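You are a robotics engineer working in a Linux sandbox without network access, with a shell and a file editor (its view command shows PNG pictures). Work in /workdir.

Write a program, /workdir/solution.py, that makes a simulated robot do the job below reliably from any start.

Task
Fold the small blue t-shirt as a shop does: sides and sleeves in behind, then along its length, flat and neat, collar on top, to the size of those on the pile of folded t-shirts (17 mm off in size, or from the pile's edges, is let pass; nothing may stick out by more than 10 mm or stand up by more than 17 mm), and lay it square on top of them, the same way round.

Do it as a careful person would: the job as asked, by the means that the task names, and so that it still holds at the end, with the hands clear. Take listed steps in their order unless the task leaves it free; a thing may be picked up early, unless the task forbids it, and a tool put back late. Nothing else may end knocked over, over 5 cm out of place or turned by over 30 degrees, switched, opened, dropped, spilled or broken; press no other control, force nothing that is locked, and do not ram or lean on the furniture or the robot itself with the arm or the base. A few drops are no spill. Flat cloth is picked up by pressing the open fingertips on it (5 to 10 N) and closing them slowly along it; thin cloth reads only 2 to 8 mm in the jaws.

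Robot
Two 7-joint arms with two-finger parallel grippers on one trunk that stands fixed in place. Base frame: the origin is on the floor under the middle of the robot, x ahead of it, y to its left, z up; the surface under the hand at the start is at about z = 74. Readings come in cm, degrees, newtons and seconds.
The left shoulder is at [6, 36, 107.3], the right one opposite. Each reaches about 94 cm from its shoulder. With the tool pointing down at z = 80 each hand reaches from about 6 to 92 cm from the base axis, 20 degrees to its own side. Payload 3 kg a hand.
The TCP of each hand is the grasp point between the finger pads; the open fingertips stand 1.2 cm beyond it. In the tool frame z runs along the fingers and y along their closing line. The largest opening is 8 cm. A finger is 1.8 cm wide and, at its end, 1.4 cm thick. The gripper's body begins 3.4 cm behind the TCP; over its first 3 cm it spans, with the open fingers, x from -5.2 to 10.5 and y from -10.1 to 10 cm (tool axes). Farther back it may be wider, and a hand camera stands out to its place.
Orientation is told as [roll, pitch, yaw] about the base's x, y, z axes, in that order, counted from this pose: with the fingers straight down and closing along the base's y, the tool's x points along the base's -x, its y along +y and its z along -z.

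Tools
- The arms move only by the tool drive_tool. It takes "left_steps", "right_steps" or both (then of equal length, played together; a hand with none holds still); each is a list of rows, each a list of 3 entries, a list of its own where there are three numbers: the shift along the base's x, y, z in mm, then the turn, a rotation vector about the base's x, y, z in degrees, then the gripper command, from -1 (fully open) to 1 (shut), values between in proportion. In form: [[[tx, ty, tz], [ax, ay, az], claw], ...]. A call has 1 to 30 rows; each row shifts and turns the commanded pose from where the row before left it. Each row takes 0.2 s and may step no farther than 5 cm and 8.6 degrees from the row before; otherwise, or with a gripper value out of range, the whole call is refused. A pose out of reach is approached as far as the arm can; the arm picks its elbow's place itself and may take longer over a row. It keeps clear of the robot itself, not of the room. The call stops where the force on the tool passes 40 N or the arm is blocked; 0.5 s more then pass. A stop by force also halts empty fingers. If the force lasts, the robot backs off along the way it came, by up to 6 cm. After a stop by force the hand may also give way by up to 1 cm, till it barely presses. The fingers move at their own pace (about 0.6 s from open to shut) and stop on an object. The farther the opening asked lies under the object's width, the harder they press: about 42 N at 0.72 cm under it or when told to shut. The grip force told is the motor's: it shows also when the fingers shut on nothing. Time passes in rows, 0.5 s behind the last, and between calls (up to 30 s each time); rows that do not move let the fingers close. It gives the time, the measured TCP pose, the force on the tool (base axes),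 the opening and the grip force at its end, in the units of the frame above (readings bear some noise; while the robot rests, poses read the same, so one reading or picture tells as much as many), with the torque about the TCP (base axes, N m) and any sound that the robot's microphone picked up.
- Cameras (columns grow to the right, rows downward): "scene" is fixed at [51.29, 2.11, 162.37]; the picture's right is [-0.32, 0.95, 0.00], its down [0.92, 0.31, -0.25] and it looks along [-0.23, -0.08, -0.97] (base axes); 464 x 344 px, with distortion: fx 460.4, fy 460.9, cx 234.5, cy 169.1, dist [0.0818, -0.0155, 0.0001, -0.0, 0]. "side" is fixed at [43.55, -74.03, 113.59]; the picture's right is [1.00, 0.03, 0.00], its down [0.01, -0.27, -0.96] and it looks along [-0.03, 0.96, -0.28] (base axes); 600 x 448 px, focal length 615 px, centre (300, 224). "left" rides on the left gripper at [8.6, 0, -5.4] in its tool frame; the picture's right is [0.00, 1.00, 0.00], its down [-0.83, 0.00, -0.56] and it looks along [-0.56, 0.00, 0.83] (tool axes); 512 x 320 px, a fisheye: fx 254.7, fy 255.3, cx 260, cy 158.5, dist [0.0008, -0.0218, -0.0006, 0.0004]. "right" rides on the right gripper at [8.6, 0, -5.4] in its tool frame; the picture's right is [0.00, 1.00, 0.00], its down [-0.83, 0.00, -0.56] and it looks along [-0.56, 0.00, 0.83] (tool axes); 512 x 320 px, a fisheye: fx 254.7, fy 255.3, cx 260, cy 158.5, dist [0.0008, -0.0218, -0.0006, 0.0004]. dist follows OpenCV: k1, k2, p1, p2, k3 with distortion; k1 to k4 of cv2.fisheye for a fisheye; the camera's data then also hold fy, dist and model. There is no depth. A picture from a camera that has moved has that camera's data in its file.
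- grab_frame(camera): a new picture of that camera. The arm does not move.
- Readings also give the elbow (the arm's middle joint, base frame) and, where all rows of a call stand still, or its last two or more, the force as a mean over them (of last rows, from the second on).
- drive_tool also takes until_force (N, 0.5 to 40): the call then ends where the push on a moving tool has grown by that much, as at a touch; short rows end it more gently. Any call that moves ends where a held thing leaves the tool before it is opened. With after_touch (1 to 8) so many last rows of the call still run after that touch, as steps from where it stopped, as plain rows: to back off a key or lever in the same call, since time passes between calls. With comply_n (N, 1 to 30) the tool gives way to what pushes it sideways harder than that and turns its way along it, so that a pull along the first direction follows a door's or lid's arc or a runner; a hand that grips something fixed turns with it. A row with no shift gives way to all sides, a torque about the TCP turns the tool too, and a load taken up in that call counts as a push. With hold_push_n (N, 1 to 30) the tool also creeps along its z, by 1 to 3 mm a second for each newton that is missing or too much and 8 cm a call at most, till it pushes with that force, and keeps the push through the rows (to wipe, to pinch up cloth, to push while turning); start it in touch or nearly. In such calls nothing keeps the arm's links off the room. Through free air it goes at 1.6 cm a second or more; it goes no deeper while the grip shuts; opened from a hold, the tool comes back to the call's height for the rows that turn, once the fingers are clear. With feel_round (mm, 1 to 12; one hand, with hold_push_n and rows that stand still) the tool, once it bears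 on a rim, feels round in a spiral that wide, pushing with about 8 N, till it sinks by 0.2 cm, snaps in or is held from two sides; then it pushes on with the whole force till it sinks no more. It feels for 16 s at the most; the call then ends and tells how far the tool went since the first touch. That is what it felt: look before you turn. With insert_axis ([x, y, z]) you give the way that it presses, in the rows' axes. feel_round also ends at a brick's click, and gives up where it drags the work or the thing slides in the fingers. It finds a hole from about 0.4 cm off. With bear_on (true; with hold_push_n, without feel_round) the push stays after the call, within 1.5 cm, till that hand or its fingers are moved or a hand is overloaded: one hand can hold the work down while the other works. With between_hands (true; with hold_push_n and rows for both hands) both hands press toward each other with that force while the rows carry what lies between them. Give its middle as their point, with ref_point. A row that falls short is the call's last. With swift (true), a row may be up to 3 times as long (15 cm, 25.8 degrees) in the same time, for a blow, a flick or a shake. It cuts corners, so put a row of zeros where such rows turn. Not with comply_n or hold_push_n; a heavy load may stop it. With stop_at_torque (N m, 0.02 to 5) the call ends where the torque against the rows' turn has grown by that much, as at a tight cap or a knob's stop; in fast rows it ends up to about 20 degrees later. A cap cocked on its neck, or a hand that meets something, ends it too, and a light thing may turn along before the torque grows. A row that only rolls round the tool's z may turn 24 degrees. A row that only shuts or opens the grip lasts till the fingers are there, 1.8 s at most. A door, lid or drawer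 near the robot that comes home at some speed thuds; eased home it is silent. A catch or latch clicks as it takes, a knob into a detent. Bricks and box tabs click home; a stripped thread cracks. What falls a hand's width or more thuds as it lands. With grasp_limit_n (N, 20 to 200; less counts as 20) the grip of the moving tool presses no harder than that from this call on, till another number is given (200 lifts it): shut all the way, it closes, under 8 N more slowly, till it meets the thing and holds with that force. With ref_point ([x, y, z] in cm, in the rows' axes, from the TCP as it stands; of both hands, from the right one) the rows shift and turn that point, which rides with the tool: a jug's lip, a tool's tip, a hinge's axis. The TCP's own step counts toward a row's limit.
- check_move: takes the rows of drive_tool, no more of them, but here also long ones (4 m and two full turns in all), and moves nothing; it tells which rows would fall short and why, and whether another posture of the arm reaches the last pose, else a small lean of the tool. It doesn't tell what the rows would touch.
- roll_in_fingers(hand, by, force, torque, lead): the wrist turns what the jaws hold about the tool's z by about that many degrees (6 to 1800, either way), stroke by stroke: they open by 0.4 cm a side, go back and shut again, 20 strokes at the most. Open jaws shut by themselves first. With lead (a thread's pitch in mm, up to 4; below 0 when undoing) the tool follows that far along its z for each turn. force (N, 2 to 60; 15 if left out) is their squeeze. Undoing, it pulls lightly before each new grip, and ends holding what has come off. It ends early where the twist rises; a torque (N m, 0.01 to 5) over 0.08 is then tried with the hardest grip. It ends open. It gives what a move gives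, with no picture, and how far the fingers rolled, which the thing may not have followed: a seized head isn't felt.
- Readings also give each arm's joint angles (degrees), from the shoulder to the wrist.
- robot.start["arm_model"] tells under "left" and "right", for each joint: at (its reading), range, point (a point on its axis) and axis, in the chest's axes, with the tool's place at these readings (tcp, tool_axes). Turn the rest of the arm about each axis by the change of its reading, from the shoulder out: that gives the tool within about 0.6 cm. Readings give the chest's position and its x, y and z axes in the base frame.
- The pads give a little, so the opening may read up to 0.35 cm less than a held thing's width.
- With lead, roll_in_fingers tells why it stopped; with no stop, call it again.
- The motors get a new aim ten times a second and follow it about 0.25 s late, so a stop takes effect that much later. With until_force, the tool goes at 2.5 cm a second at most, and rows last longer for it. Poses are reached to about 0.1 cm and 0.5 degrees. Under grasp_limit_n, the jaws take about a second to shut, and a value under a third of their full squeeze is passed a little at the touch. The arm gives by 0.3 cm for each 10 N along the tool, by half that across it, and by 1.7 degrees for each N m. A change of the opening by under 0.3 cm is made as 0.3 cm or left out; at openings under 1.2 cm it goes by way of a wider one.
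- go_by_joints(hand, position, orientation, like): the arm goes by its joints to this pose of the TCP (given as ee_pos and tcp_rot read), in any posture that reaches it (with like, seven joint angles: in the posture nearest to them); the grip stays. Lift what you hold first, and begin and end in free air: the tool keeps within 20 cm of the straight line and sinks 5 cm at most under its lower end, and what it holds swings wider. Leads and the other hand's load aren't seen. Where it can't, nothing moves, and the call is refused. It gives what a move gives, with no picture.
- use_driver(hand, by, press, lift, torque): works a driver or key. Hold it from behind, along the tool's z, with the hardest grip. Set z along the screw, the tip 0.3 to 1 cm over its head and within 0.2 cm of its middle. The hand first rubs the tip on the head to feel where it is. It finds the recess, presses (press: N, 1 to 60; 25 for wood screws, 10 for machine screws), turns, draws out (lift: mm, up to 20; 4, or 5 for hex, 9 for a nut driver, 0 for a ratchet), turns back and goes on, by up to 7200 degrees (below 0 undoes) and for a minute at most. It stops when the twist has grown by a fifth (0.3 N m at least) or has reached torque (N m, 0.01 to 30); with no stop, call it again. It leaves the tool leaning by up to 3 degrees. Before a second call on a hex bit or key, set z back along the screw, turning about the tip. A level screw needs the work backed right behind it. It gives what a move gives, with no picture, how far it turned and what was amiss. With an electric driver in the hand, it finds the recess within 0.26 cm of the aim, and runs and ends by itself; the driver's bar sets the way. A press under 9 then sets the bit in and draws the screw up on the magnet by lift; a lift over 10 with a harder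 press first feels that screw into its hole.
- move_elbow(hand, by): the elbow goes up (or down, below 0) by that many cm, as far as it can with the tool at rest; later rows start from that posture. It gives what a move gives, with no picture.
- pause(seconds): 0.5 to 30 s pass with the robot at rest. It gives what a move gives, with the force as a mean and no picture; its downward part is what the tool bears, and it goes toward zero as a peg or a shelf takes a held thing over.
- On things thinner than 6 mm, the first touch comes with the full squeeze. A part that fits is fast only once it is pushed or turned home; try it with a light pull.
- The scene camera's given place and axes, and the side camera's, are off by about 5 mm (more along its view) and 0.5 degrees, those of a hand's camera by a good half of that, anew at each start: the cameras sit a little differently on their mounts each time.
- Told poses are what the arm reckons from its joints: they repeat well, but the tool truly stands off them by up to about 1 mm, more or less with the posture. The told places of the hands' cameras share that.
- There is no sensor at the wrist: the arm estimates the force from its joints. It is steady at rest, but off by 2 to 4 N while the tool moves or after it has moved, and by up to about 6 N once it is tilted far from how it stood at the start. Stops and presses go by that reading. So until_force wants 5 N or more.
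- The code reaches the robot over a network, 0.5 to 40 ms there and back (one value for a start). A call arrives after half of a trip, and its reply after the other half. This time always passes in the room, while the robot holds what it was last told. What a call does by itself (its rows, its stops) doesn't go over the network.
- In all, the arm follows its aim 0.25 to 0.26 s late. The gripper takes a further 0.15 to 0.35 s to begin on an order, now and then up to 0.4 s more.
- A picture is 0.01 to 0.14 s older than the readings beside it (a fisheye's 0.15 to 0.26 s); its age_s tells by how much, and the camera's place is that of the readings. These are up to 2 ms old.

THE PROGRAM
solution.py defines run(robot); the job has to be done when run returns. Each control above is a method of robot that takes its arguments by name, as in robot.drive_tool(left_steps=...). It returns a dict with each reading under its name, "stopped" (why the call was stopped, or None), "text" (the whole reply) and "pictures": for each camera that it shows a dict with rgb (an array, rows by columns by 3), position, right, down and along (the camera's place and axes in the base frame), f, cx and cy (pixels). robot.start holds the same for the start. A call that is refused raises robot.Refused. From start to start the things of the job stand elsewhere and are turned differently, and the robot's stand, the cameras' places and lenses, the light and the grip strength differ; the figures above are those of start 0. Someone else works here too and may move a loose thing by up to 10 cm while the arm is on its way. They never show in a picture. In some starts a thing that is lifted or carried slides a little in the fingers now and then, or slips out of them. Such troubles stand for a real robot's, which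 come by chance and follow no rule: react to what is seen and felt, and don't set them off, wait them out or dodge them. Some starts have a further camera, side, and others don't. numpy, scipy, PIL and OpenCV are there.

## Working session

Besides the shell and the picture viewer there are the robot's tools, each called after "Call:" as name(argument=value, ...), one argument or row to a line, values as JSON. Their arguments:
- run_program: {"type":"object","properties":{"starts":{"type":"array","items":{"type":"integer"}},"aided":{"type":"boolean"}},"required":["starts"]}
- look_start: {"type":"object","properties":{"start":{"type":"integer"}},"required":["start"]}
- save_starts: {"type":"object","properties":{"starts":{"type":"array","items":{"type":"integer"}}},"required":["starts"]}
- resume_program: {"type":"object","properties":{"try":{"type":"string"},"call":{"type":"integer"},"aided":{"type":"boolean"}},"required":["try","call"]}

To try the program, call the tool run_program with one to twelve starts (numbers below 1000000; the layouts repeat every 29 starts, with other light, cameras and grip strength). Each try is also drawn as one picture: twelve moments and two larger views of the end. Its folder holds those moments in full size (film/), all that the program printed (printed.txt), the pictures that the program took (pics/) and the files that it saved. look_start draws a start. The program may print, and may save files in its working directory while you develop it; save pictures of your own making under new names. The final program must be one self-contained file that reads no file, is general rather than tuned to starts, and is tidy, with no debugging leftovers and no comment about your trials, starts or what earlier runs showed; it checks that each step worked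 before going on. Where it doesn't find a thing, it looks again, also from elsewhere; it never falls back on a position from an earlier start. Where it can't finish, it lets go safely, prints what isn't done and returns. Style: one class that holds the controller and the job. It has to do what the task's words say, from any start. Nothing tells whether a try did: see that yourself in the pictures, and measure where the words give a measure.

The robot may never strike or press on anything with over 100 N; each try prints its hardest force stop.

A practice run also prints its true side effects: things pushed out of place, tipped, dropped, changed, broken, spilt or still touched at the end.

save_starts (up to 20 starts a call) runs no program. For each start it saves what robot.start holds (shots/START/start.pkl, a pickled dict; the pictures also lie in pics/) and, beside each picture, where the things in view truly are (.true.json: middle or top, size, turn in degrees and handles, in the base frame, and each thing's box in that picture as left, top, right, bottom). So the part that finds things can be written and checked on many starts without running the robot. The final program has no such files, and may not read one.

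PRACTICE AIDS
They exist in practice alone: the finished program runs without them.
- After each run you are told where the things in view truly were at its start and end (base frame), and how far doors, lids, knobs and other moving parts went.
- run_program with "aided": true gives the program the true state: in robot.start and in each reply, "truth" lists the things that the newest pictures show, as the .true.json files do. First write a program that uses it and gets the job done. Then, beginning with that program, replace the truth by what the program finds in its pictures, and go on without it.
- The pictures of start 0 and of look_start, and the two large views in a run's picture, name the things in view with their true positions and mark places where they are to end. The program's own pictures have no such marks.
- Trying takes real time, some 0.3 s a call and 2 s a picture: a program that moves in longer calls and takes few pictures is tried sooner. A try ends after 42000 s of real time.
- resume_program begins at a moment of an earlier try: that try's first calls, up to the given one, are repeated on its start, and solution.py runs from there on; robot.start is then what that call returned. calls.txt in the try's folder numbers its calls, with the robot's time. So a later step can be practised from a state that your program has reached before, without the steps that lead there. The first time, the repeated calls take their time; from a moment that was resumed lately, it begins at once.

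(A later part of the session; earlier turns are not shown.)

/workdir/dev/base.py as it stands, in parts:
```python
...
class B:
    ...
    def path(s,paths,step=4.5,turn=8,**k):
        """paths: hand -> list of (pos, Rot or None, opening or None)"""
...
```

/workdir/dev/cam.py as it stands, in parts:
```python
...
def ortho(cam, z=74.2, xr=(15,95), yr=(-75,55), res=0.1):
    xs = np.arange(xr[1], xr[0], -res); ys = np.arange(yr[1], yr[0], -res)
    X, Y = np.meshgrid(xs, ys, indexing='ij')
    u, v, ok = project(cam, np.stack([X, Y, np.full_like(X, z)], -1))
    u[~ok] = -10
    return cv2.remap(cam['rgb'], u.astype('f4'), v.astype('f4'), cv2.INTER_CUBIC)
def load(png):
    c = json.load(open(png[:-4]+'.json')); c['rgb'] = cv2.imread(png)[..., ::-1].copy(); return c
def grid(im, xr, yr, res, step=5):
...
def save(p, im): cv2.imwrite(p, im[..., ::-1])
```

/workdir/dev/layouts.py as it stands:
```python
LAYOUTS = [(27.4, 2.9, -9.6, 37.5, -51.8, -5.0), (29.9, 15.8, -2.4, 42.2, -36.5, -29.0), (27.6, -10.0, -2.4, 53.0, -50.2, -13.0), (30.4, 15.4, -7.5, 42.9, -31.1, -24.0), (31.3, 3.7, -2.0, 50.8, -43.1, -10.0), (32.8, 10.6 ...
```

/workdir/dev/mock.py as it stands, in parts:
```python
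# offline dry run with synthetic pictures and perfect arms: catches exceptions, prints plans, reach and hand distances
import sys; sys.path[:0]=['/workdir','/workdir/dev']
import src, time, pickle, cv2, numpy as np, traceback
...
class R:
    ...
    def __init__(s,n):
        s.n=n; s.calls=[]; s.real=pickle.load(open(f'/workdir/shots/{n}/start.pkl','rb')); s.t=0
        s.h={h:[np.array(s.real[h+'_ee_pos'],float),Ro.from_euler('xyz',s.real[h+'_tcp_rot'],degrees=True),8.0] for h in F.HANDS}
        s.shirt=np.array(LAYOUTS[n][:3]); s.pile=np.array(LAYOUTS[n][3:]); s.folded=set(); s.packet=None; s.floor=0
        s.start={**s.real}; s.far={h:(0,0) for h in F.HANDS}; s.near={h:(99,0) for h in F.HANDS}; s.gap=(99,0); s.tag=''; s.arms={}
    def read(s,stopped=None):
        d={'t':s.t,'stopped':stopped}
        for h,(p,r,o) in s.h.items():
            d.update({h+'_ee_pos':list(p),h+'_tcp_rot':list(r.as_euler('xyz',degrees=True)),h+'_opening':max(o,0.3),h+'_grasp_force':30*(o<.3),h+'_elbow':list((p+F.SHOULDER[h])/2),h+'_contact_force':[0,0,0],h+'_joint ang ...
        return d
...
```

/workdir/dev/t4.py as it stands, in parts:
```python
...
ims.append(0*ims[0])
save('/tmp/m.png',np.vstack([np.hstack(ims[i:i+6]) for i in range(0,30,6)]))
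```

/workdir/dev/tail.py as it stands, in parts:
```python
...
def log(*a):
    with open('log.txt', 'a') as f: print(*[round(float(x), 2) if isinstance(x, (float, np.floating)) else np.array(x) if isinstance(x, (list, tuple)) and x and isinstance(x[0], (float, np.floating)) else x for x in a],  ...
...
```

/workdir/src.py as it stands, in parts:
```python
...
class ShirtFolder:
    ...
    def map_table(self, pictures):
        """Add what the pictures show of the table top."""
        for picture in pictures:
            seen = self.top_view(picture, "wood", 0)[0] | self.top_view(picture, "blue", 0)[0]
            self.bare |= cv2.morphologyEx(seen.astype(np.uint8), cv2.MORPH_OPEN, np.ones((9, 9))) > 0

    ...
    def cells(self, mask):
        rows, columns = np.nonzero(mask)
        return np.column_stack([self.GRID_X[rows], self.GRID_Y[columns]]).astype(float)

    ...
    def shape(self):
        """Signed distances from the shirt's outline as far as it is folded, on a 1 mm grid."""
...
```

View /workdir/runs/018_start112/film.png

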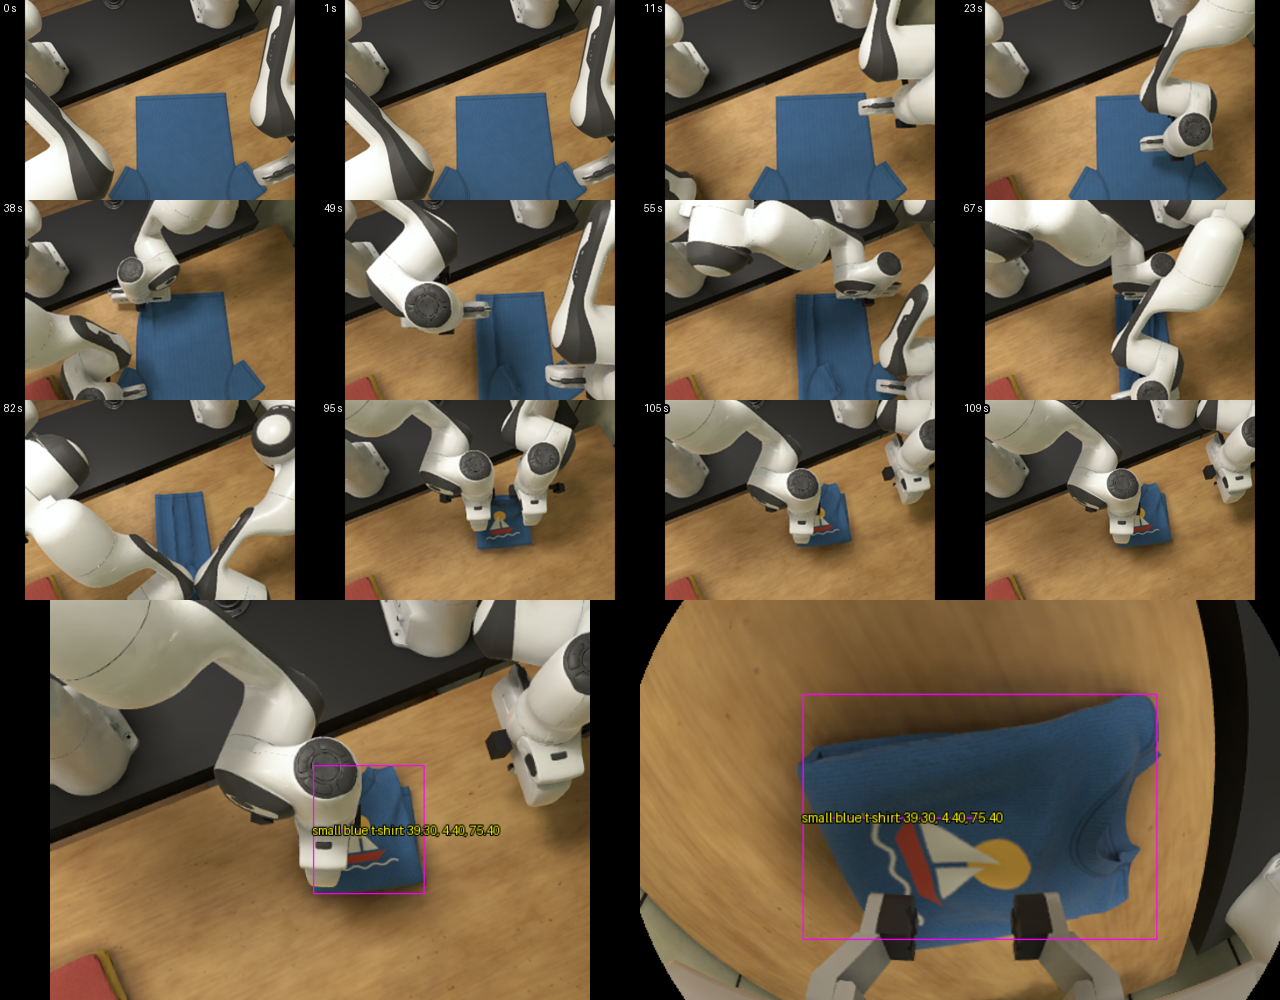

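```bash
cd /workdir && for d in runs/012_start60 runs/017_start61 runs/017_start93 runs/018_start87 runs/018_start112; do echo == $d; grep -B4 -A2 -m1 "blocked" $d/log.txt | sed 's/err\[[^]]*\] F\[[^]]*\]//g' | cut -c1-700; done; python - <<'E'
import glob,re,numpy as np
np.set_printoptions(precision=0,suppress=True,linewidth=200)
def nums(l): return np.array([float(x) for x in re.findall(r'-?\d+\.?\d*',l)])
for d in sorted(glob.glob('/workdir/runs/01[78]_*')):
    L=open(d+'/log.txt').read().split('\n'); w={'l':(0,),'r':(0,)}; m={'l':(0,),'r':(0,)}
    for a,b in zip(L,L[1:]):
        if a.startswith('  t=') and b.startswith('    J'):
            parts=a.split('|')[1:]; J=nums(b).reshape(len(parts),10)
            for p,j in zip(parts,J):
                t=nums(a)[0]
                if abs(j[5])>w[p[0]][0]: w[p[0]]=(abs(j[5]),t,j[3:])
                if j[6]>158 and abs(j[5])>m[p[0]][0]: m[p[0]]=(abs(j[5]),t,j[3:])
    print(d[14:],'L',*w['l'][1:],*m['l'][1:],'| R',*w['r'][1:],*m['r'][1:])
E
```

```text
== runs/012_start60
  look 12
  Tblue [52.6 -8.3 74.6] [[29.7, -8.2, 75.6], [31.2, -2.4, 75.5], [62.7, -14.8, 75.6], [64.3, -4.8, 74.7]] [ 72.3 -11.7  74.2] top 76.1 [[70.2, -20.2, 75.0], [73.3, -2.6, 74.6], [31.4, 3.9, 75.2], [28.5, -13.5, 75.0]]
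  Tred [ 53.  -50.2  77.1] -13.0
strip [29.07 -4.83 -8.91] 0.91 [18.69 17.78]
  t=77.4 stopped in row 1 (left hand): the arm was blocked; the commanded pose is now the measured one |l [61.79, 5.36, 95.13]  o4.58 g0 |r [56.78, -24.54, 95.1]  o4.58 g0
    J [35.09, 45.09, 119.1] [-32.9, 66.7, 84.5, 101.3, -68.1, 80.5, -33.8] [16.62, -33.31, 138.11] [18.6, 4.9, -5.8, 131.7, 0.8, 43.5, -68.4]
STOP {'left': array([ 71.63,  -3.91,  75.3 , -98.91,  -2.96,   0.46,   4.6 ]), 'right': array([ 69.3 , -18.73,  75.3 ,  81.09,  -2.96,   0.46,   4.6 ])} t: 77.4
== runs/017_start61
  t=75.9  |l [62.5, 11.62, 82.72]  o7.98 g0 |r [38.61, 15.02, 82.74]  o8.00 g0
    J [29.2, 30.21, 129.49] [9.0, 32.9, 14.6, 112.1, -13.8, 36.8, 24.6] [19.6, -17.19, 130.29] [52.1, 30.7, 5.3, 114.7, -5.2, 35.1, 68.9]
  t=79.6  |l [65.42, 7.07, 83.7]  o7.98 g0 |r [41.53, 10.42, 83.71]  o8.00 g0
    J [28.09, 22.88, 127.5] [33.1, 37.3, -7.8, 101.2, 6.8, 41.9, 13.8] [20.1, -19.69, 131.8] [47.2, 26.8, 5.3, 119.8, -4.6, 33.6, 63.7]
  t=81.2 stopped in row 2 (left hand): the arm was blocked (arm near the other arm); the commanded pose is now the measured one |l [65.48, 7.3, 83.72]  o7.98 g0 |r [41.64, 10.15, 83.73]  o8.00 g0
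    J [24.4, 16.01, 125.4] [57.6, 44.0, -36.1, 99.9, 34.2, 47.5, -2.7] [20.1, -19.79, 131.91] [47.1, 26.5, 5.2, 120.1, -4.7, 33.4, 63.6]
STOP {'left': array([ 64.55,  22.39,  95.14, -98.03,   0.  ,   0.  ,   4.6 ]), 'right': array([60.36, -7.32, 95.14, 81.97,  0.  ,  0.  ,  4.6 ])} stopped in row 2 (left hand): the arm was blocked (arm near the other arm); the commanded pose is now the measured one sp_force: 0.1 / right_joint angles: [47.1, 26.5, 5.2, 120.1, -4.7, 33.4, 63.6] / right_elbow: [20.1, -19.79, 131.91] / right hand out of reach, approached as far as the arm can: row 1 (row 1: the arm would meet the other arm; short by 1.3 cm and 0.0 degrees) / left joints allow a turn about the tool's z of: [160.0, -70.0] / right joints allow a turn about the tool's z of: [70.0, -310.0] / chest position: [0.02, 0.02, 107.3] / chest
== runs/017_start93
  t=89.0  |l [62.5, 8.08, 82.75]  o7.97 g0 |r [39.4, 14.63, 82.65]  o7.99 g0
    J [25.99, 21.5, 128.61] [40.9, 35.0, -15.2, 108.5, 13.9, 38.6, 2.1] [21.11, -18.12, 130.1] [46.0, 31.4, 10.7, 114.1, -9.9, 35.8, 78.5]
  t=92.0  |l [65.49, 6.7, 83.7]  o7.97 g0 |r [42.38, 13.0, 83.56]  o7.99 g0
    J [27.2, 20.99, 127.1] [40.0, 38.5, -15.2, 100.4, 13.9, 43.1, 2.4] [21.8, -19.1, 130.37] [43.3, 30.6, 10.3, 113.6, -9.1, 36.7, 74.7]
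  t=93.5 stopped in row 2 (left hand): the arm was blocked (arm near the other arm); the commanded pose is now the measured one |l [65.52, 7.97, 83.74]  o7.97 g0 |r [42.48, 11.45, 83.66]  o7.99 g0
    J [24.19, 15.69, 125.3] [59.0, 44.6, -38.2, 100.3, 35.8, 48.1, -11.3] [21.6, -19.9, 130.98] [42.3, 28.9, 10.2, 116.5, -8.8, 35.5, 73.8]
STOP {'left': array([  66.54,   21.87,   95.17, -105.45,    0.  ,    0.  ,    4.6 ]), 'right': array([58.55, -7.04, 95.17, 74.55,  0.  ,  0.  ,  4.6 ])} stopped in row 2 (left hand): the arm was blocked (arm near the other arm); the commanded pose is now the measured one right_grasp_force: 0.1 / right_joint angles: [42.3, 28.9, 10.2, 116.5, -8.8, 35.5, 73.8] / right_elbow: [21.6, -19.9, 130.98] / right hand out of reach, approached as far as the arm can: row 2 (row 2: the arm would meet the other arm; short by 3.2 cm and 0.0 degrees) / left joints allow a turn about the tool's z of: [160.0, -70.0] / right joints allow a turn about the tool's z of: [60.0, -310.0] / chest position: [0.05, 0.02
== runs/018_start87
    J [23.6, 30.89, 134.32] [1.7, 21.0, 34.0, 155.3, -59.8, 13.5, -6.3] [16.59, -23.39, 135.49] [48.1, 15.6, 3.4, 158.8, -10.2, 5.4, -19.0]
  t=91.7  |l [27.06, 9.07, 84.34]  o3.04 g0 |r [25.28, -5.57, 84.41]  o3.04 g0
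    J [15.8, 36.1, 138.51] [-56.7, 12.3, 99.3, 164.7, -35.6, 21.0, -22.8] [9.91, -29.58, 139.1] [48.0, -1.3, 9.9, 163.4, 0.9, 17.5, -23.4]
fold_length None
  t=93.7 stopped in row 8 (left hand): the arm was blocked (forearm on something outside); the commanded pose is now the measured one |l [40.08, 26.06, 85.82]  o3.30 g2 |r [38.04, -6.42, 85.82]  o3.33 g0
    J [14.12, 47.5, 136.7] [-90.4, 22.7, 95.5, 161.1, -49.1, 30.4, -40.0] [14.49, -28.49, 137.92] [39.0, 5.7, 3.5, 149.4, 2.0, 25.6, -32.1]
STOP {'left': array([ 60.  ,  33.44, 101.18,   0.  ,   0.  ,   0.  ,   4.  ]), 'right': array([ 33.61,   0.74,  99.61,  -7.85, -11.89,   1.64,   4.  ])} stopped in row 8 (left hand): the arm was blocked (forearm on something outside); the commanded pose is now the measured one turn about the tool's z of: [180.0, -180.0] / right joints allow a turn about the tool's z of: [150.0, -180.0] / the left forearm leant on something, up to 21 N / chest position: [-0.01, -0.04, 107.3] / chest axes: [[1.0, 0.0, 0.0001], [0.0, 1.0, 0.0003], [-0.0001, -0.0003, 1.0]] / stops so far: 1 / stopped in row 8 (left hand): the arm was blocked (forearm on something outside); the commanded pose is now the measured 
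== runs/018_start112
  t=86.7  |l [68.98, 2.18, 82.99]  o0.40 g31 |r [63.77, -12.07, 82.74]  o0.62 g20
    J [38.01, 36.89, 113.99] [-15.2, 71.5, 64.9, 81.2, -66.3, 69.4, -51.8] [28.01, -26.01, 129.29] [25.7, 33.1, -3.4, 110.2, 3.7, 36.8, -50.9]
  t=89.0  |l [52.93, 7.39, 92.99]  o0.40 g31 |r [48.15, -7.07, 92.56]  o0.62 g19
    J [30.8, 48.1, 124.8] [-43.4, 54.6, 83.3, 121.8, -61.2, 67.2, -39.0] [15.59, -29.41, 137.79] [34.8, 6.3, -0.3, 134.5, 0.3, 39.2, -36.6]
  t=90.9 stopped in row 3 (left hand): the arm was blocked; the commanded pose is now the measured one |l [47.15, 8.55, 92.43]  o0.40 g31 |r [42.76, -5.16, 91.8]  o0.62 g19
    J [27.81, 49.6, 127.4] [-50.7, 49.7, 87.3, 133.5, -60.4, 61.4, -36.0] [13.5, -29.81, 138.52] [37.4, 2.7, 2.5, 140.8, 0.0, 36.5, -30.8]
STOP {'left': array([  34.98,   13.1 ,   77.35, -109.25,    0.  ,    0.  ,    0.  ]), 'right': array([30.68, -1.27, 77.35, 70.75,  0.  ,  0.  ,  0.  ])} stopped in row 3 (left hand): the arm was blocked; the commanded pose is now the measured one a turn about the tool's z of: [180.0, -180.0] / right joints allow a turn about the tool's z of: [150.0, -170.0] / the left forearm leant on something, up to 110 N / chest position: [0.0, 0.0, 107.29] / chest axes: [[1.0, 0.0001, 0.0001], [-0.0001, 1.0, 0.0], [-0.0001, 0.0, 1.0]] / hardest press of base, trunk or arm so far: 77 N / stops so far: 1 / stopped in row 3 (left hand): the arm was blocked; the commanded pose is now the measured one
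017_start100 L 53.4 [ -0.  -2.  46. 167.   6.  15.  32.] 53.4 [ -0.  -2.  46. 167.   6.  15.  32.] | R 74.2 [ 54.  29.  11. 117.  -9.  35.  81.] 16.1 [ 14. -12.  -4. 169.  -2.  23.  12.]
017_start111 L 40.3 [ 11.   2.  52. 163.  -5.  16.  67.] 40.3 [ 11.   2.  52. 163.  -5.  16.  67.] | R 88.3 [ 15.  17.  22. 123.  -9.  42. -49.]
017_start58 L 83.8 [-25.  -0.  75. 164.   2.  15. -51.] 83.8 [-25.  -0.  75. 164.   2.  15. -51.] | R 133.6 [  78.   -9. -134.  166.  -42.    9.   39.] 133.6 [  78.   -9. -134.  166.  -42.    9.   39.]
017_start59 L 43.5 [ 20.   5.  29. 154.  -7.  22.  53.] | R 47.1 [ 21.  16.  12. 103.   4.  72.  33.] 16.2 [  6.  -6.  -8. 163.  -2.  23.   1.]
017_start61 L 49.5 [  2.  -0.  41. 165.   0.  15.  34.] 49.5 [  2.  -0.  41. 165.   0.  15.  34.] | R 15.8 [ 16.  -5.  -9. 162.  -2.  23.   9.] 15.8 [ 16.  -5.  -9. 162.  -2.  23.   9.]
017_start69 L 51.0 [ -0.  -4.  46. 168.  11.  14.  18.] 51.0 [ -0.  -4.  46. 168.  11.  14.  18.] | R 91.2 [ 38.  20.  13. 121.  -7.  40.  71.]
017_start75 L 86.4 [ 13.   6.  38. 157. -11.  19. -29.] | R 124.7 [ 33. -23. -51. 141. -18.  68.  16.] 139.3 [  4. -14. -44. 166. -22.  26.  54.]
017_start77 L 88.1 [ -4.   5.  38. 158.  -9.  18. -49.] | R 102.1 [  18.   28.   29.  125.  -25.   33. -109.]
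017_start85 L 104.6 [-25.   6.  58. 159. -16.  18. -43.] 104.6 [-25.   6.  58. 159. -16.  18. -43.] | R 153.3 [ 41.  11. -49. 144.  17.  29.  24.]
017_start89 L 92.0 [  8.  13.  43. 149. -24.  23. -21.] | R 146.8 [ 31.   1. -60. 154.   1.  26.  32.] 92.0 [ 10.  -5.  35. 168.  10.  18. -52.]
017_start93 L 59.0 [ -4.  -2.  46. 166.   5.  15.  24.] 59.0 [ -4.  -2.  46. 166.   5.  15.  24.] | R 34.9 [ 48.  37.  13. 105. -13.  40.  83.]
017_start94 L 162.0 [ 21.   6.  25. 132.  -6.  45.  61.] | R 311.6 [ 18.  16.  19. 103.  -0.  73.  26.]
018_start106 L 82.1 [-15.   4.  51. 159.  -9.  19. -46.] 82.1 [-15.   4.  51. 159.  -9.  19. -46.] | R 96.7 [  17.   29.   29.  123.  -26.   34. -115.]
018_start112 L 108.5 [-110.   20.  110.  165.  -42.   29.  -63.] 108.5 [-110.   20.  110.  165.  -42.   29.  -63.] | R 70.0 [ 42.  20.  14. 133. -10.  28.  85.]
018_start114 L 106.5 [-16.   1.  56. 161.  -1.  18. -49.] 106.5 [-16.   1.  56. 161.  -1.  18. -49.] | R 157.2 [ 43.  10. -50. 144.  15.  30.  28.]
018_start119 L 101.8 [-10.  -8.  44. 169.  17.  19. -83.] 101.8 [-10.  -8.  44. 169.  17.  19. -83.] | R 151.4 [ 52. -35. -60. 170. -39.  53. 107.] 151.4 [ 52. -35. -60. 170. -39.  53. 107.]
018_start122 L 109.4 [-15.  -9.  49. 168.  20.  21. -90.] 109.4 [-15.  -9.  49. 168.  20.  21. -90.] | R 156.2 [ 26.   4. -37. 149.   5.  28.   8.]
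018_start123 L 107.2 [-22.  -5.  68. 164.  16.  18. -58.] 107.2 [-22.  -5.  68. 164.  16.  18. -58.] | R 164.9 [ 72.   5. -73. 120.  11.  69.  24.]
018_start127 L 95.0 [-18.  -9.  50. 168.  20.  21. -93.] 95.0 [-18.  -9.  50. 168.  20.  21. -93.] | R 153.5 [ 52. -24. -54. 137. -16.  70.  29.] 150.6 [ 28. -19. -51. 168. -32.  28.  80.]
018_start129 L 57.6 [ -5.  -4.  51. 168.  12.  15.  26.] 57.6 [ -5.  -4.  51. 168.  12.  15.  26.] | R 157.8 [ 44.  -3. -52. 170.  -6.  26.  38.] 157.8 [ 44.  -3. -52. 170.  -6.  26.  38.]
018_start133 L 95.3 [ 14.   5.  42. 156. -10.  20. -22.] | R 133.8 [ 31. -22. -49. 140. -16.  68.  16.] 148.0 [ -0. -15. -38. 167. -22.  26.  56.]
018_start140 L 44.7 [ 11.   0.  52. 164.  -1.  15.  64.] 44.7 [ 11.   0.  52. 164.  -1.  15.  64.] | R 140.2 [ 29.   5. -48. 148.   8.  29.  -8.] 92.8 [ 21.   3.  34. 158.  -4.  20. -31.]
018_start87 L 99.2 [-97.  17. 103. 143. -24.  44. -14.] 91.7 [-57.  12.  99. 165. -36.  21. -23.] | R 122.3 [134.   6. -89. 129.  18.  59.  45.] 148.8 [  1. -23. -58. 167. -37.  35.  34.]
018_start88 L 111.0 [ -6.  -9.  56. 168.  23.  18. -61.] 111.0 [ -6.  -9.  56. 168.  23.  18. -61.] | R 166.3 [-62. -48.  71. 170.  52.  63.  35.] 166.3 [-62. -48.  71. 170.  52.  63.  35.]
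```

```bash
cd /workdir && rm -f /tmp/m.png && cat dev/cam.py | head -50 && python - <<'E'
import sys,pickle; sys.path.insert(0,'/workdir/dev')
from cam import *
ims=[]
for n in (0,2,7,13,19,25):
    s=pickle.load(open(f'/workdir/shots/{n}/start.pkl','rb'))
    for c in ('side','left'):
        if c in s['pictures']:
            im=grid(ortho(s['pictures'][c],74,(10,110),(20,80),0.25),(10,110),(20,80),0.25)
        else: im=np.zeros_like(ims[0])
        im=np.ascontiguousarray(im).astype('u1'); cv2.putText(im,f'{n}{c}',(3,im.shape[0]-5),0,0.6,(255,255,0)); ims.append(im)
save('/tmp/m.png',np.vstack([np.hstack(ims[i:i+6]) for i in (0,6)]))
E
python - <<'E'
import glob,re,numpy as np
def nums(l): return np.array([float(x) for x in re.findall(r'-?\d+\.?\d*',l)])
for d in sorted(glob.glob('/workdir/runs/01[78]_*')):
    L=open(d+'/log.txt').read().split('\n'); E={'l':[],'r':[]}
    for a,b in zip(L,L[1:]):
        if a.startswith('  t=') and b.startswith('    J'):
            parts=a.split('|')[1:]; J=nums(b).reshape(len(parts),10)
            for p,j in zip(parts,J): E[p[0]].append(np.r_[nums(a)[0],j[:3],nums(p)[:3]])
    l,r=np.array(E['l']),np.array(E['r'])
    print(d[14:],'left elbow max y',l[l[:,2].argmax()][[0,2]],'hand',l[:,5].max(),'| right min y',r[r[:,2].argmin()][[0,2]],'hand',r[:,5].min(),'min x',r[:,1].min(),l[:,1].min(), 'min z',l[:,3].min(),r[:,3].min())
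E
```

```text
import numpy as np, cv2, json, pickle
def project(cam, P):
    d = P - np.asarray(cam['position'], float)
    x, y, z = d @ np.asarray(cam['right']), d @ np.asarray(cam['down']), d @ np.asarray(cam['along'])
    k = cam.get('dist'); m = cam.get('model')
    if m == 'fisheye':
        r = np.hypot(x, y) + 1e-9; th = np.arctan2(r, z); t2 = th*th
        s = th*(1+t2*(k[0]+t2*(k[1]+t2*(k[2]+t2*k[3]))))/r
        a, b = x*s, y*s; ok = th < 1.08
    else:
        ok = z > 1; z = np.maximum(z, 1); a, b = x/z, y/z
        ok &= a*a+b*b < 0.8
        if k is not None:
            r2 = a*a+b*b; s = 1+r2*(k[0]+r2*(k[1]+r2*k[4]))
            a, b = a*s+2*k[2]*a*b+k[3]*(r2+2*a*a), b*s+k[2]*(r2+2*b*b)+2*k[3]*a*b
    return cam['f']*a+cam['cx'], cam.get('fy', cam['f'])*b+cam['cy'], ok
def ortho(cam, z=74.2, xr=(15,95), yr=(-75,55), res=0.1):
    xs = np.arange(xr[1], xr[0], -res); ys = np.arange(yr[1], yr[0], -res)
    X, Y = np.meshgrid(xs, ys, indexing='ij')
    u, v, ok = project(cam, np.stack([X, Y, np.full_like(X, z)], -1))
    u[~ok] = -10
    return cv2.remap(cam['rgb'], u.astype('f4'), v.astype('f4'), cv2.INTER_CUBIC)
def load(png):
    c = json.load(open(png[:-4]+'.json')); c['rgb'] = cv2.imread(png)[..., ::-1].copy(); return c
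def grid(im, xr, yr, res, step=5):
    im = im.copy()
    for x in range(int(np.ceil(xr[0]/step))*step, int(xr[1])+1, step):
        r = int(round((xr[1]-x)/res)); cv2.line(im, (0, r), (12, r), (255,255,255), 1); cv2.putText(im, str(x), (14, r+4), 0, 0.35, (255,255,255))
        for y in range(int(np.ceil(yr[0]/step))*step, int(yr[1])+1, step):
            cv2.circle(im, (int(round((yr[1]-y)/res)), r), 1, (255,255,255), -1)
    for y in range(int(np.ceil(yr[0]/step))*step, int(yr[1])+1, step):
        c = int(round((yr[1]-y)/res)); cv2.putText(im, str(y), (c-8, 12), 0, 0.35, (255,255,255))
    return im
def save(p, im): cv2.imwrite(p, im[..., ::-1])
017_start100 left elbow max y [61.4  41.29] hand 34.82 | right min y [ 23.8  -39.29] hand -30.42 min x -3.9 2.28 min z 125.89 116.59
017_start111 left elbow max y [133.5   37.79] hand 30.79 | right min y [ 43.7  -37.39] hand -40.25 min x 1.49 -6.31 min z 117.19 110.8
017_start58 left elbow max y [89.1  37.32] hand 33.49 | right min y [138.7  -50.31] hand -59.52 min x -7.72 6.39 min z 115.19 122.49
017_start59 left elbow max y [ 2.1  35.51] hand 31.06 | right min y [  5.1 -37.5] hand -36.65 min x -0.59 0.89 min z 132.98 128.6
017_start61 left elbow max y [57.6 40.9] hand 35.08 | right min y [  4.7  -38.31] hand -31.18 min x 0.3 5.5 min z 125.39 115.2
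017_start69 left elbow max y [57.   40.21] hand 32.36 | right min y [  5.3  -36.91] hand -39.99 min x 4.3 6.3 min z 124.31 115.59
017_start75 left elbow max y [90.7 35.4] hand 29.5 | right min y [124.7  -45.49] hand -54.72 min x 1.9 5.32 min z 117.62 121.1
017_start77 left elbow max y [52.4 37.2] hand 38.37 | right min y [ 96.7  -36.61] hand -47.43 min x 14.29 10.88 min z 110.99 106.39
017_start85 left elbow max y [109.5   38.31] hand 38.47 | right min y [ 24.2 -35.5] hand -44.17 min x 13.11 7.28 min z 112.27 110.0
017_start89 left elbow max y [97.1  35.68] hand 27.96 | right min y [157.9 -40.7] hand -56.22 min x 0.39 9.7 min z 110.99 119.4
017_start93 left elbow max y [67.9  41.31] hand 31.87 | right min y [  4.3  -35.81] hand -34.66 min x 9.62 7.31 min z 123.4 115.3
017_start94 left elbow max y [313.6   36.31] hand 33.94 | right min y [ 25.2  -35.89] hand -35.34 min x 15.51 6.11 min z 129.79 114.28
018_start106 left elbow max y [86.2  37.49] hand 37.56 | right min y [ 91.2  -36.59] hand -46.87 min x 14.29 11.79 min z 111.31 105.81
018_start112 left elbow max y [90.9 49.6] hand 30.2 | right min y [ 11.3  -40.42] hand -51.17 min x 3.41 10.5 min z 106.71 122.61
018_start114 left elbow max y [111.4  37.2] hand 37.25 | right min y [ 22.6 -35.5] hand -43.32 min x 12.81 7.92 min z 113.4 110.09
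018_start119 left elbow max y [57.3 41.1] hand 42.05 | right min y [154.2  -58.22] hand -34.51 min x 0.0 5.51 min z 115.1 112.82
018_start122 left elbow max y [61.7 40.6] hand 42.0 | right min y [159.2  -37.72] hand -44.7 min x 9.18 7.61 min z 113.7 115.49
018_start123 left elbow max y [112.2  37.8] hand 38.01 | right min y [162.6  -37.81] hand -37.0 min x 12.1 7.11 min z 116.4 111.38
018_start127 left elbow max y [49.1 40.1] hand 41.99 | right min y [153.5  -47.01] hand -44.17 min x 4.3 7.28 min z 113.41 114.1
018_start129 left elbow max y [66.5  41.89] hand 41.97 | right min y [162.5 -50.8] hand -39.72 min x -3.9 2.22 min z 115.8 112.58
018_start133 left elbow max y [99.6 35.2] hand 28.09 | right min y [133.8  -44.91] hand -54.27 min x 1.31 4.01 min z 117.2 119.3
018_start140 left elbow max y [53.6  37.61] hand 36.75 | right min y [142.5  -41.51] hand -51.12 min x 1.29 -6.09 min z 119.41 116.4
018_start87 left elbow max y [93.7 47.5] hand 33.46 | right min y [151.5 -47.2] hand -59.36 min x -7.09 6.51 min z 114.6 122.81
018_start88 left elbow max y [66.2  40.51] hand 39.53 | right min y [150.7  -41.49] hand -39.15 min x -0.9 2.67 min z 117.8 111.4
```

View /tmp/m.png

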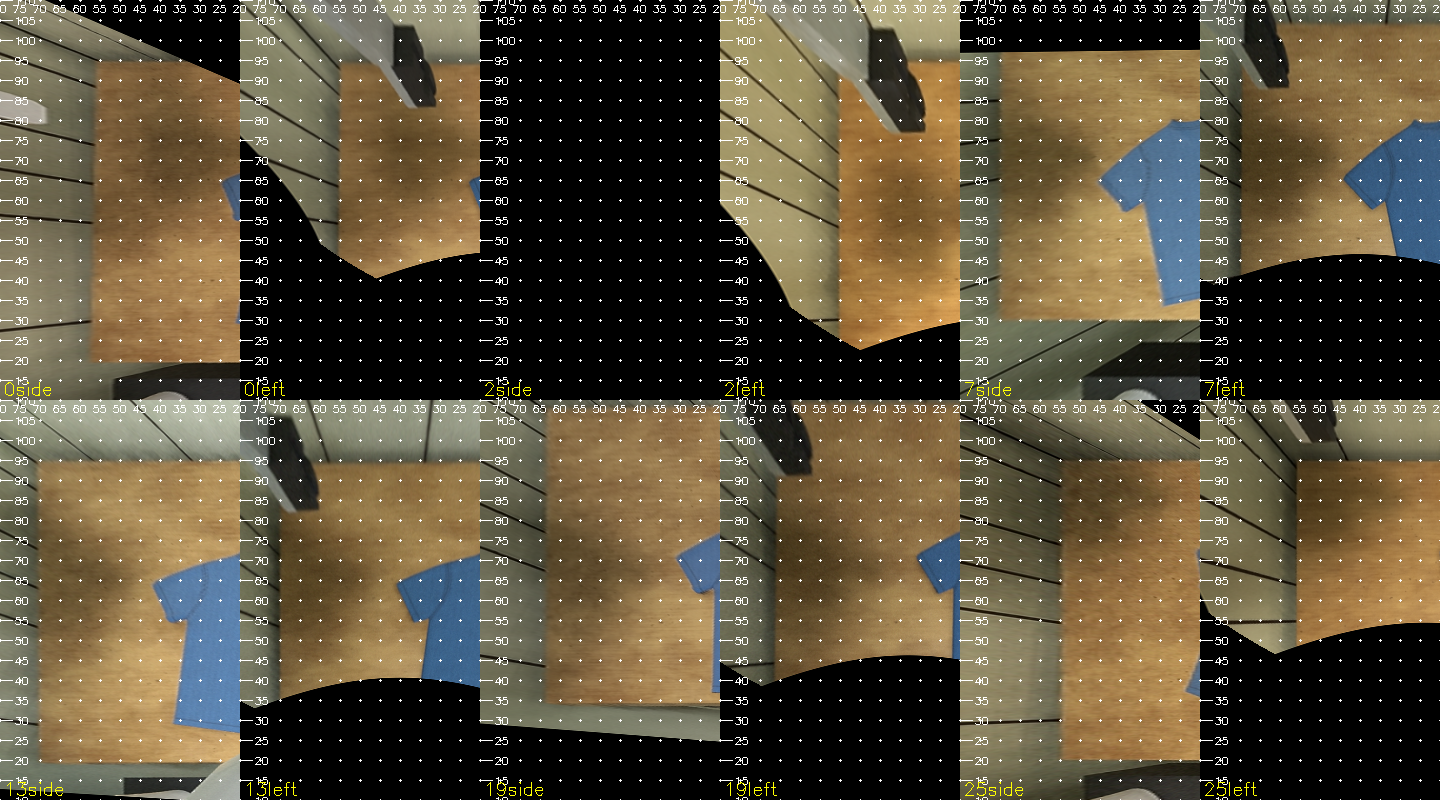

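```bash
cd /workdir; python - <<'E'
import glob,re,numpy as np,pickle,sys
sys.path.insert(0,'/workdir'); import src
np.set_printoptions(precision=0,suppress=True,linewidth=220)
exec(open('/workdir/dev/layouts.py').read())
W=[]
for n in range(29):
    class R: start=pickle.load(open(f'/workdir/shots/{n}/start.pkl','rb'))
    f=src.ShirtFolder(R); f.map_table(R.start['pictures'].values()); c=f.cells(f.bare); c=c[(c[:,0]>40)&(c[:,0]<90)]
    W.append(round(np.percentile(c[:,1],99.9))); print(n,LAYOUTS[n][:3],'wall',W[-1],'right',round(np.percentile(c[:,1],.1)),end=' | ' if n%3<2 else '\n')
print()
def nums(l): return np.array([float(x) for x in re.findall(r'-?\d+\.?\d*',l)])
for d in sorted(glob.glob('/workdir/runs/01[78]_*')):
    L=open(d+'/log.txt').read().split('\n'); on=0; out=[]; outr=[]
    for a,b in zip(L,L[1:]):
        if a.startswith('side_is_in left True'): on=1
        if on and a.startswith('square_up') and on==1: st=nums(a)[:3]; on=2
        if a.startswith('length_is_folded'): break
        if on and a.startswith('  t=') and b.startswith('    J'):
            parts=a.split('|')[1:]; J=nums(b).reshape(len(parts),10)
            for p,j in zip(parts,J): (out if p[0]=='l' else outr).append('%d/%d'%(j[5],j[1]))
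    if on==2: print(d[14:],'wall',W[int(d.split('start')[1])%29],st,'L',*out[-9:],' R',*outr[-9:])
E
```

```text
0 (27.4, 2.9, -9.6) wall 56 right -84 | 1 (29.9, 15.8, -2.4) wall 71 right -68 | 2 (27.6, -10.0, -2.4) wall 50 right -85
3 (30.4, 15.4, -7.5) wall 71 right -68 | 4 (31.3, 3.7, -2.0) wall 60 right -78 | 5 (32.8, 10.6, 2.6) wall 66 right -74
6 (30.4, 12.5, -14.3) wall 65 right -74 | 7 (37.5, 12.6, 11.7) wall 70 right -70 | 8 (34.4, -1.3, -1.6) wall 61 right -78
9 (25.6, -8.6, 7.1) wall 58 right -84 | 10 (29.1, 8.6, 1.8) wall 70 right -74 | 11 (29.8, 17.6, -16.0) wall 67 right -75
12 (25.9, 7.9, 12.1) wall 72 right -69 | 13 (27.3, 20.3, -7.9) wall 70 right -69 | 14 (32.7, -5.0, -1.4) wall 56 right -82
15 (33.9, -1.8, 6.5) wall 57 right -83 | 16 (26.4, -3.0, -8.1) wall 50 right -85 | 17 (26.2, -5.5, 1.9) wall 56 right -82
18 (34.0, 8.3, 0.3) wall 60 right -78 | 19 (37.3, 5.7, -1.0) wall 66 right -72 | 20 (24.2, 1.2, 0.3) wall 56 right -84
21 (32.8, 9.7, -13.2) wall 64 right -79 | 22 (33.0, 4.6, -3.8) wall 61 right -79 | 23 (23.2, -7.2, 2.2) wall 58 right -83
24 (20.1, 6.7, 0.2) wall 66 right -72 | 25 (31.7, 7.9, -21.1) wall 56 right -83 | 26 (35.4, 1.3, -0.8) wall 56 right -83
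27 (36.0, 14.2, 3.1) wall 70 right -68 | 28 (23.9, -3.6, 6.7) wall 61 right -77 | 
017_start111 wall 66 [29.  5.  2.] L 13/27 29/34 21/32 21/32 34/32 20/32 24/33 27/33 20/34  R 17/-23 19/-31 14/-24 14/-24 21/-28 13/-24 15/-25 16/-26 16/-32
017_start58 wall 56 [27.  2. -8.] L 23/32 36/30 36/31 58/35 30/30 74/29 52/37  R -2/-31 -2/-24 -2/-24 -2/-29 2/-22 7/-28 8/-31 9/-31
017_start75 wall 56 [27. -3. -0.] L 9/21 9/22 26/32 19/27 19/27 30/30 18/25 38/28 19/35  R 21/-27 13/-33 10/-28 10/-28 18/-31 6/-26 32/-30 34/-31 33/-31
017_start77 wall 66 [37.  5. -1.] L 23/35 19/30 17/29 29/33 16/30 37/31 24/37  R 21/-31 24/-26 23/-27 23/-29 17/-25 27/-27 26/-27 26/-27
017_start85 wall 70 [36.  6. -1.] L 6/32 16/29 29/32 47/36 27/33 58/32 52/38  R 10/-29 15/-26 9/-24 11/-26 7/-22 13/-26 12/-26 12/-26
017_start89 wall 50 [30. -7. -3.] L 7/18 7/19 24/30 28/24 28/25 40/30 26/25 43/28 33/35  R 22/-29 14/-34 10/-30 11/-30 19/-32 5/-28 34/-30 33/-31 33/-31
018_start106 wall 66 [37.  5. -1.] L 18/34 17/29 14/29 29/33 41/35 24/31 51/31 39/37  R 20/-31 22/-25 21/-26 15/-25 23/-29 17/-25 28/-28 26/-27 26/-27
018_start112 wall 56 [ 31.   8. -19.] L 83/48 87/49 75/37 90/35 35/34 98/37 96/47 98/46 100/47  R -3/-26 0/-29 2/-29 7/-28 5/-21 9/-26 5/-26 5/-26 5/-26
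018_start114 wall 70 [35.  5. -0.] L 16/33 15/29 23/31 29/34 42/34 24/31 56/30 39/37  R 9/-29 15/-26 10/-24 7/-24 9/-27 9/-23 16/-27 14/-27 14/-27
018_start119 wall 71 [ 33.  14. -10.] L 29/32 31/37 23/31 23/32 25/34 36/34 17/33 43/30 26/37  R 20/-30 15/-24 15/-24 15/-25 22/-27 17/-21 26/-25 22/-25 22/-25
018_start122 wall 65 [ 33.  14. -15.] L 29/32 34/37 24/30 24/31 26/33 38/34 17/33 49/30 32/38  R 20/-30 14/-25 14/-25 14/-25 21/-27 17/-21 25/-24 21/-25 21/-25
018_start123 wall 70 [33.  6.  1.] L 16/34 13/30 31/34 34/36 50/35 27/31 67/29 46/37  R 12/-29 16/-25 10/-22 10/-24 15/-27 10/-23 19/-27 18/-27 18/-27
018_start127 wall 67 [ 34.  16. -15.] L 31/32 35/38 25/31 25/32 27/34 41/35 19/34 50/30 35/38  R 21/-30 15/-25 16/-25 16/-25 22/-27 18/-21 25/-24 21/-24 21/-24
018_start129 wall 70 [32. 11. -7.] L 29/31 29/36 21/31 22/32 24/33 36/33 16/32 43/30 22/37  R 23/-31 16/-24 17/-25 17/-26 24/-28 19/-23 29/-26 26/-26 26/-26
018_start133 wall 56 [29. -4.  3.] L 10/24 28/32 21/27 21/28 22/29 33/30 21/25 42/28 21/35  R 15/-32 12/-28 12/-28 13/-29 20/-31 8/-27 36/-30 35/-31 35/-31
018_start140 wall 66 [28.  5.  0.] L 31/29 24/34 21/31 22/32 24/32 36/32 19/29 50/29 28/36  R 21/-31 15/-25 15/-25 16/-26 24/-29 16/-25 34/-28 32/-29 32/-29
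018_start87 wall 56 [27.  3. -9.] L 67/36 34/30 99/36 95/47 99/46 102/47 102/44 84/40 77/41  R 3/-23 9/-29 3/-28 3/-28 3/-30 3/-32 4/-33 10/-31 10/-31
018_start88 wall 71 [31.  7.  2.] L 24/30 22/35 24/34 26/35 29/35 44/33 21/30 55/29 31/37  R 19/-30 17/-24 14/-23 15/-24 22/-28 14/-23 26/-27 24/-27 24/-27
```

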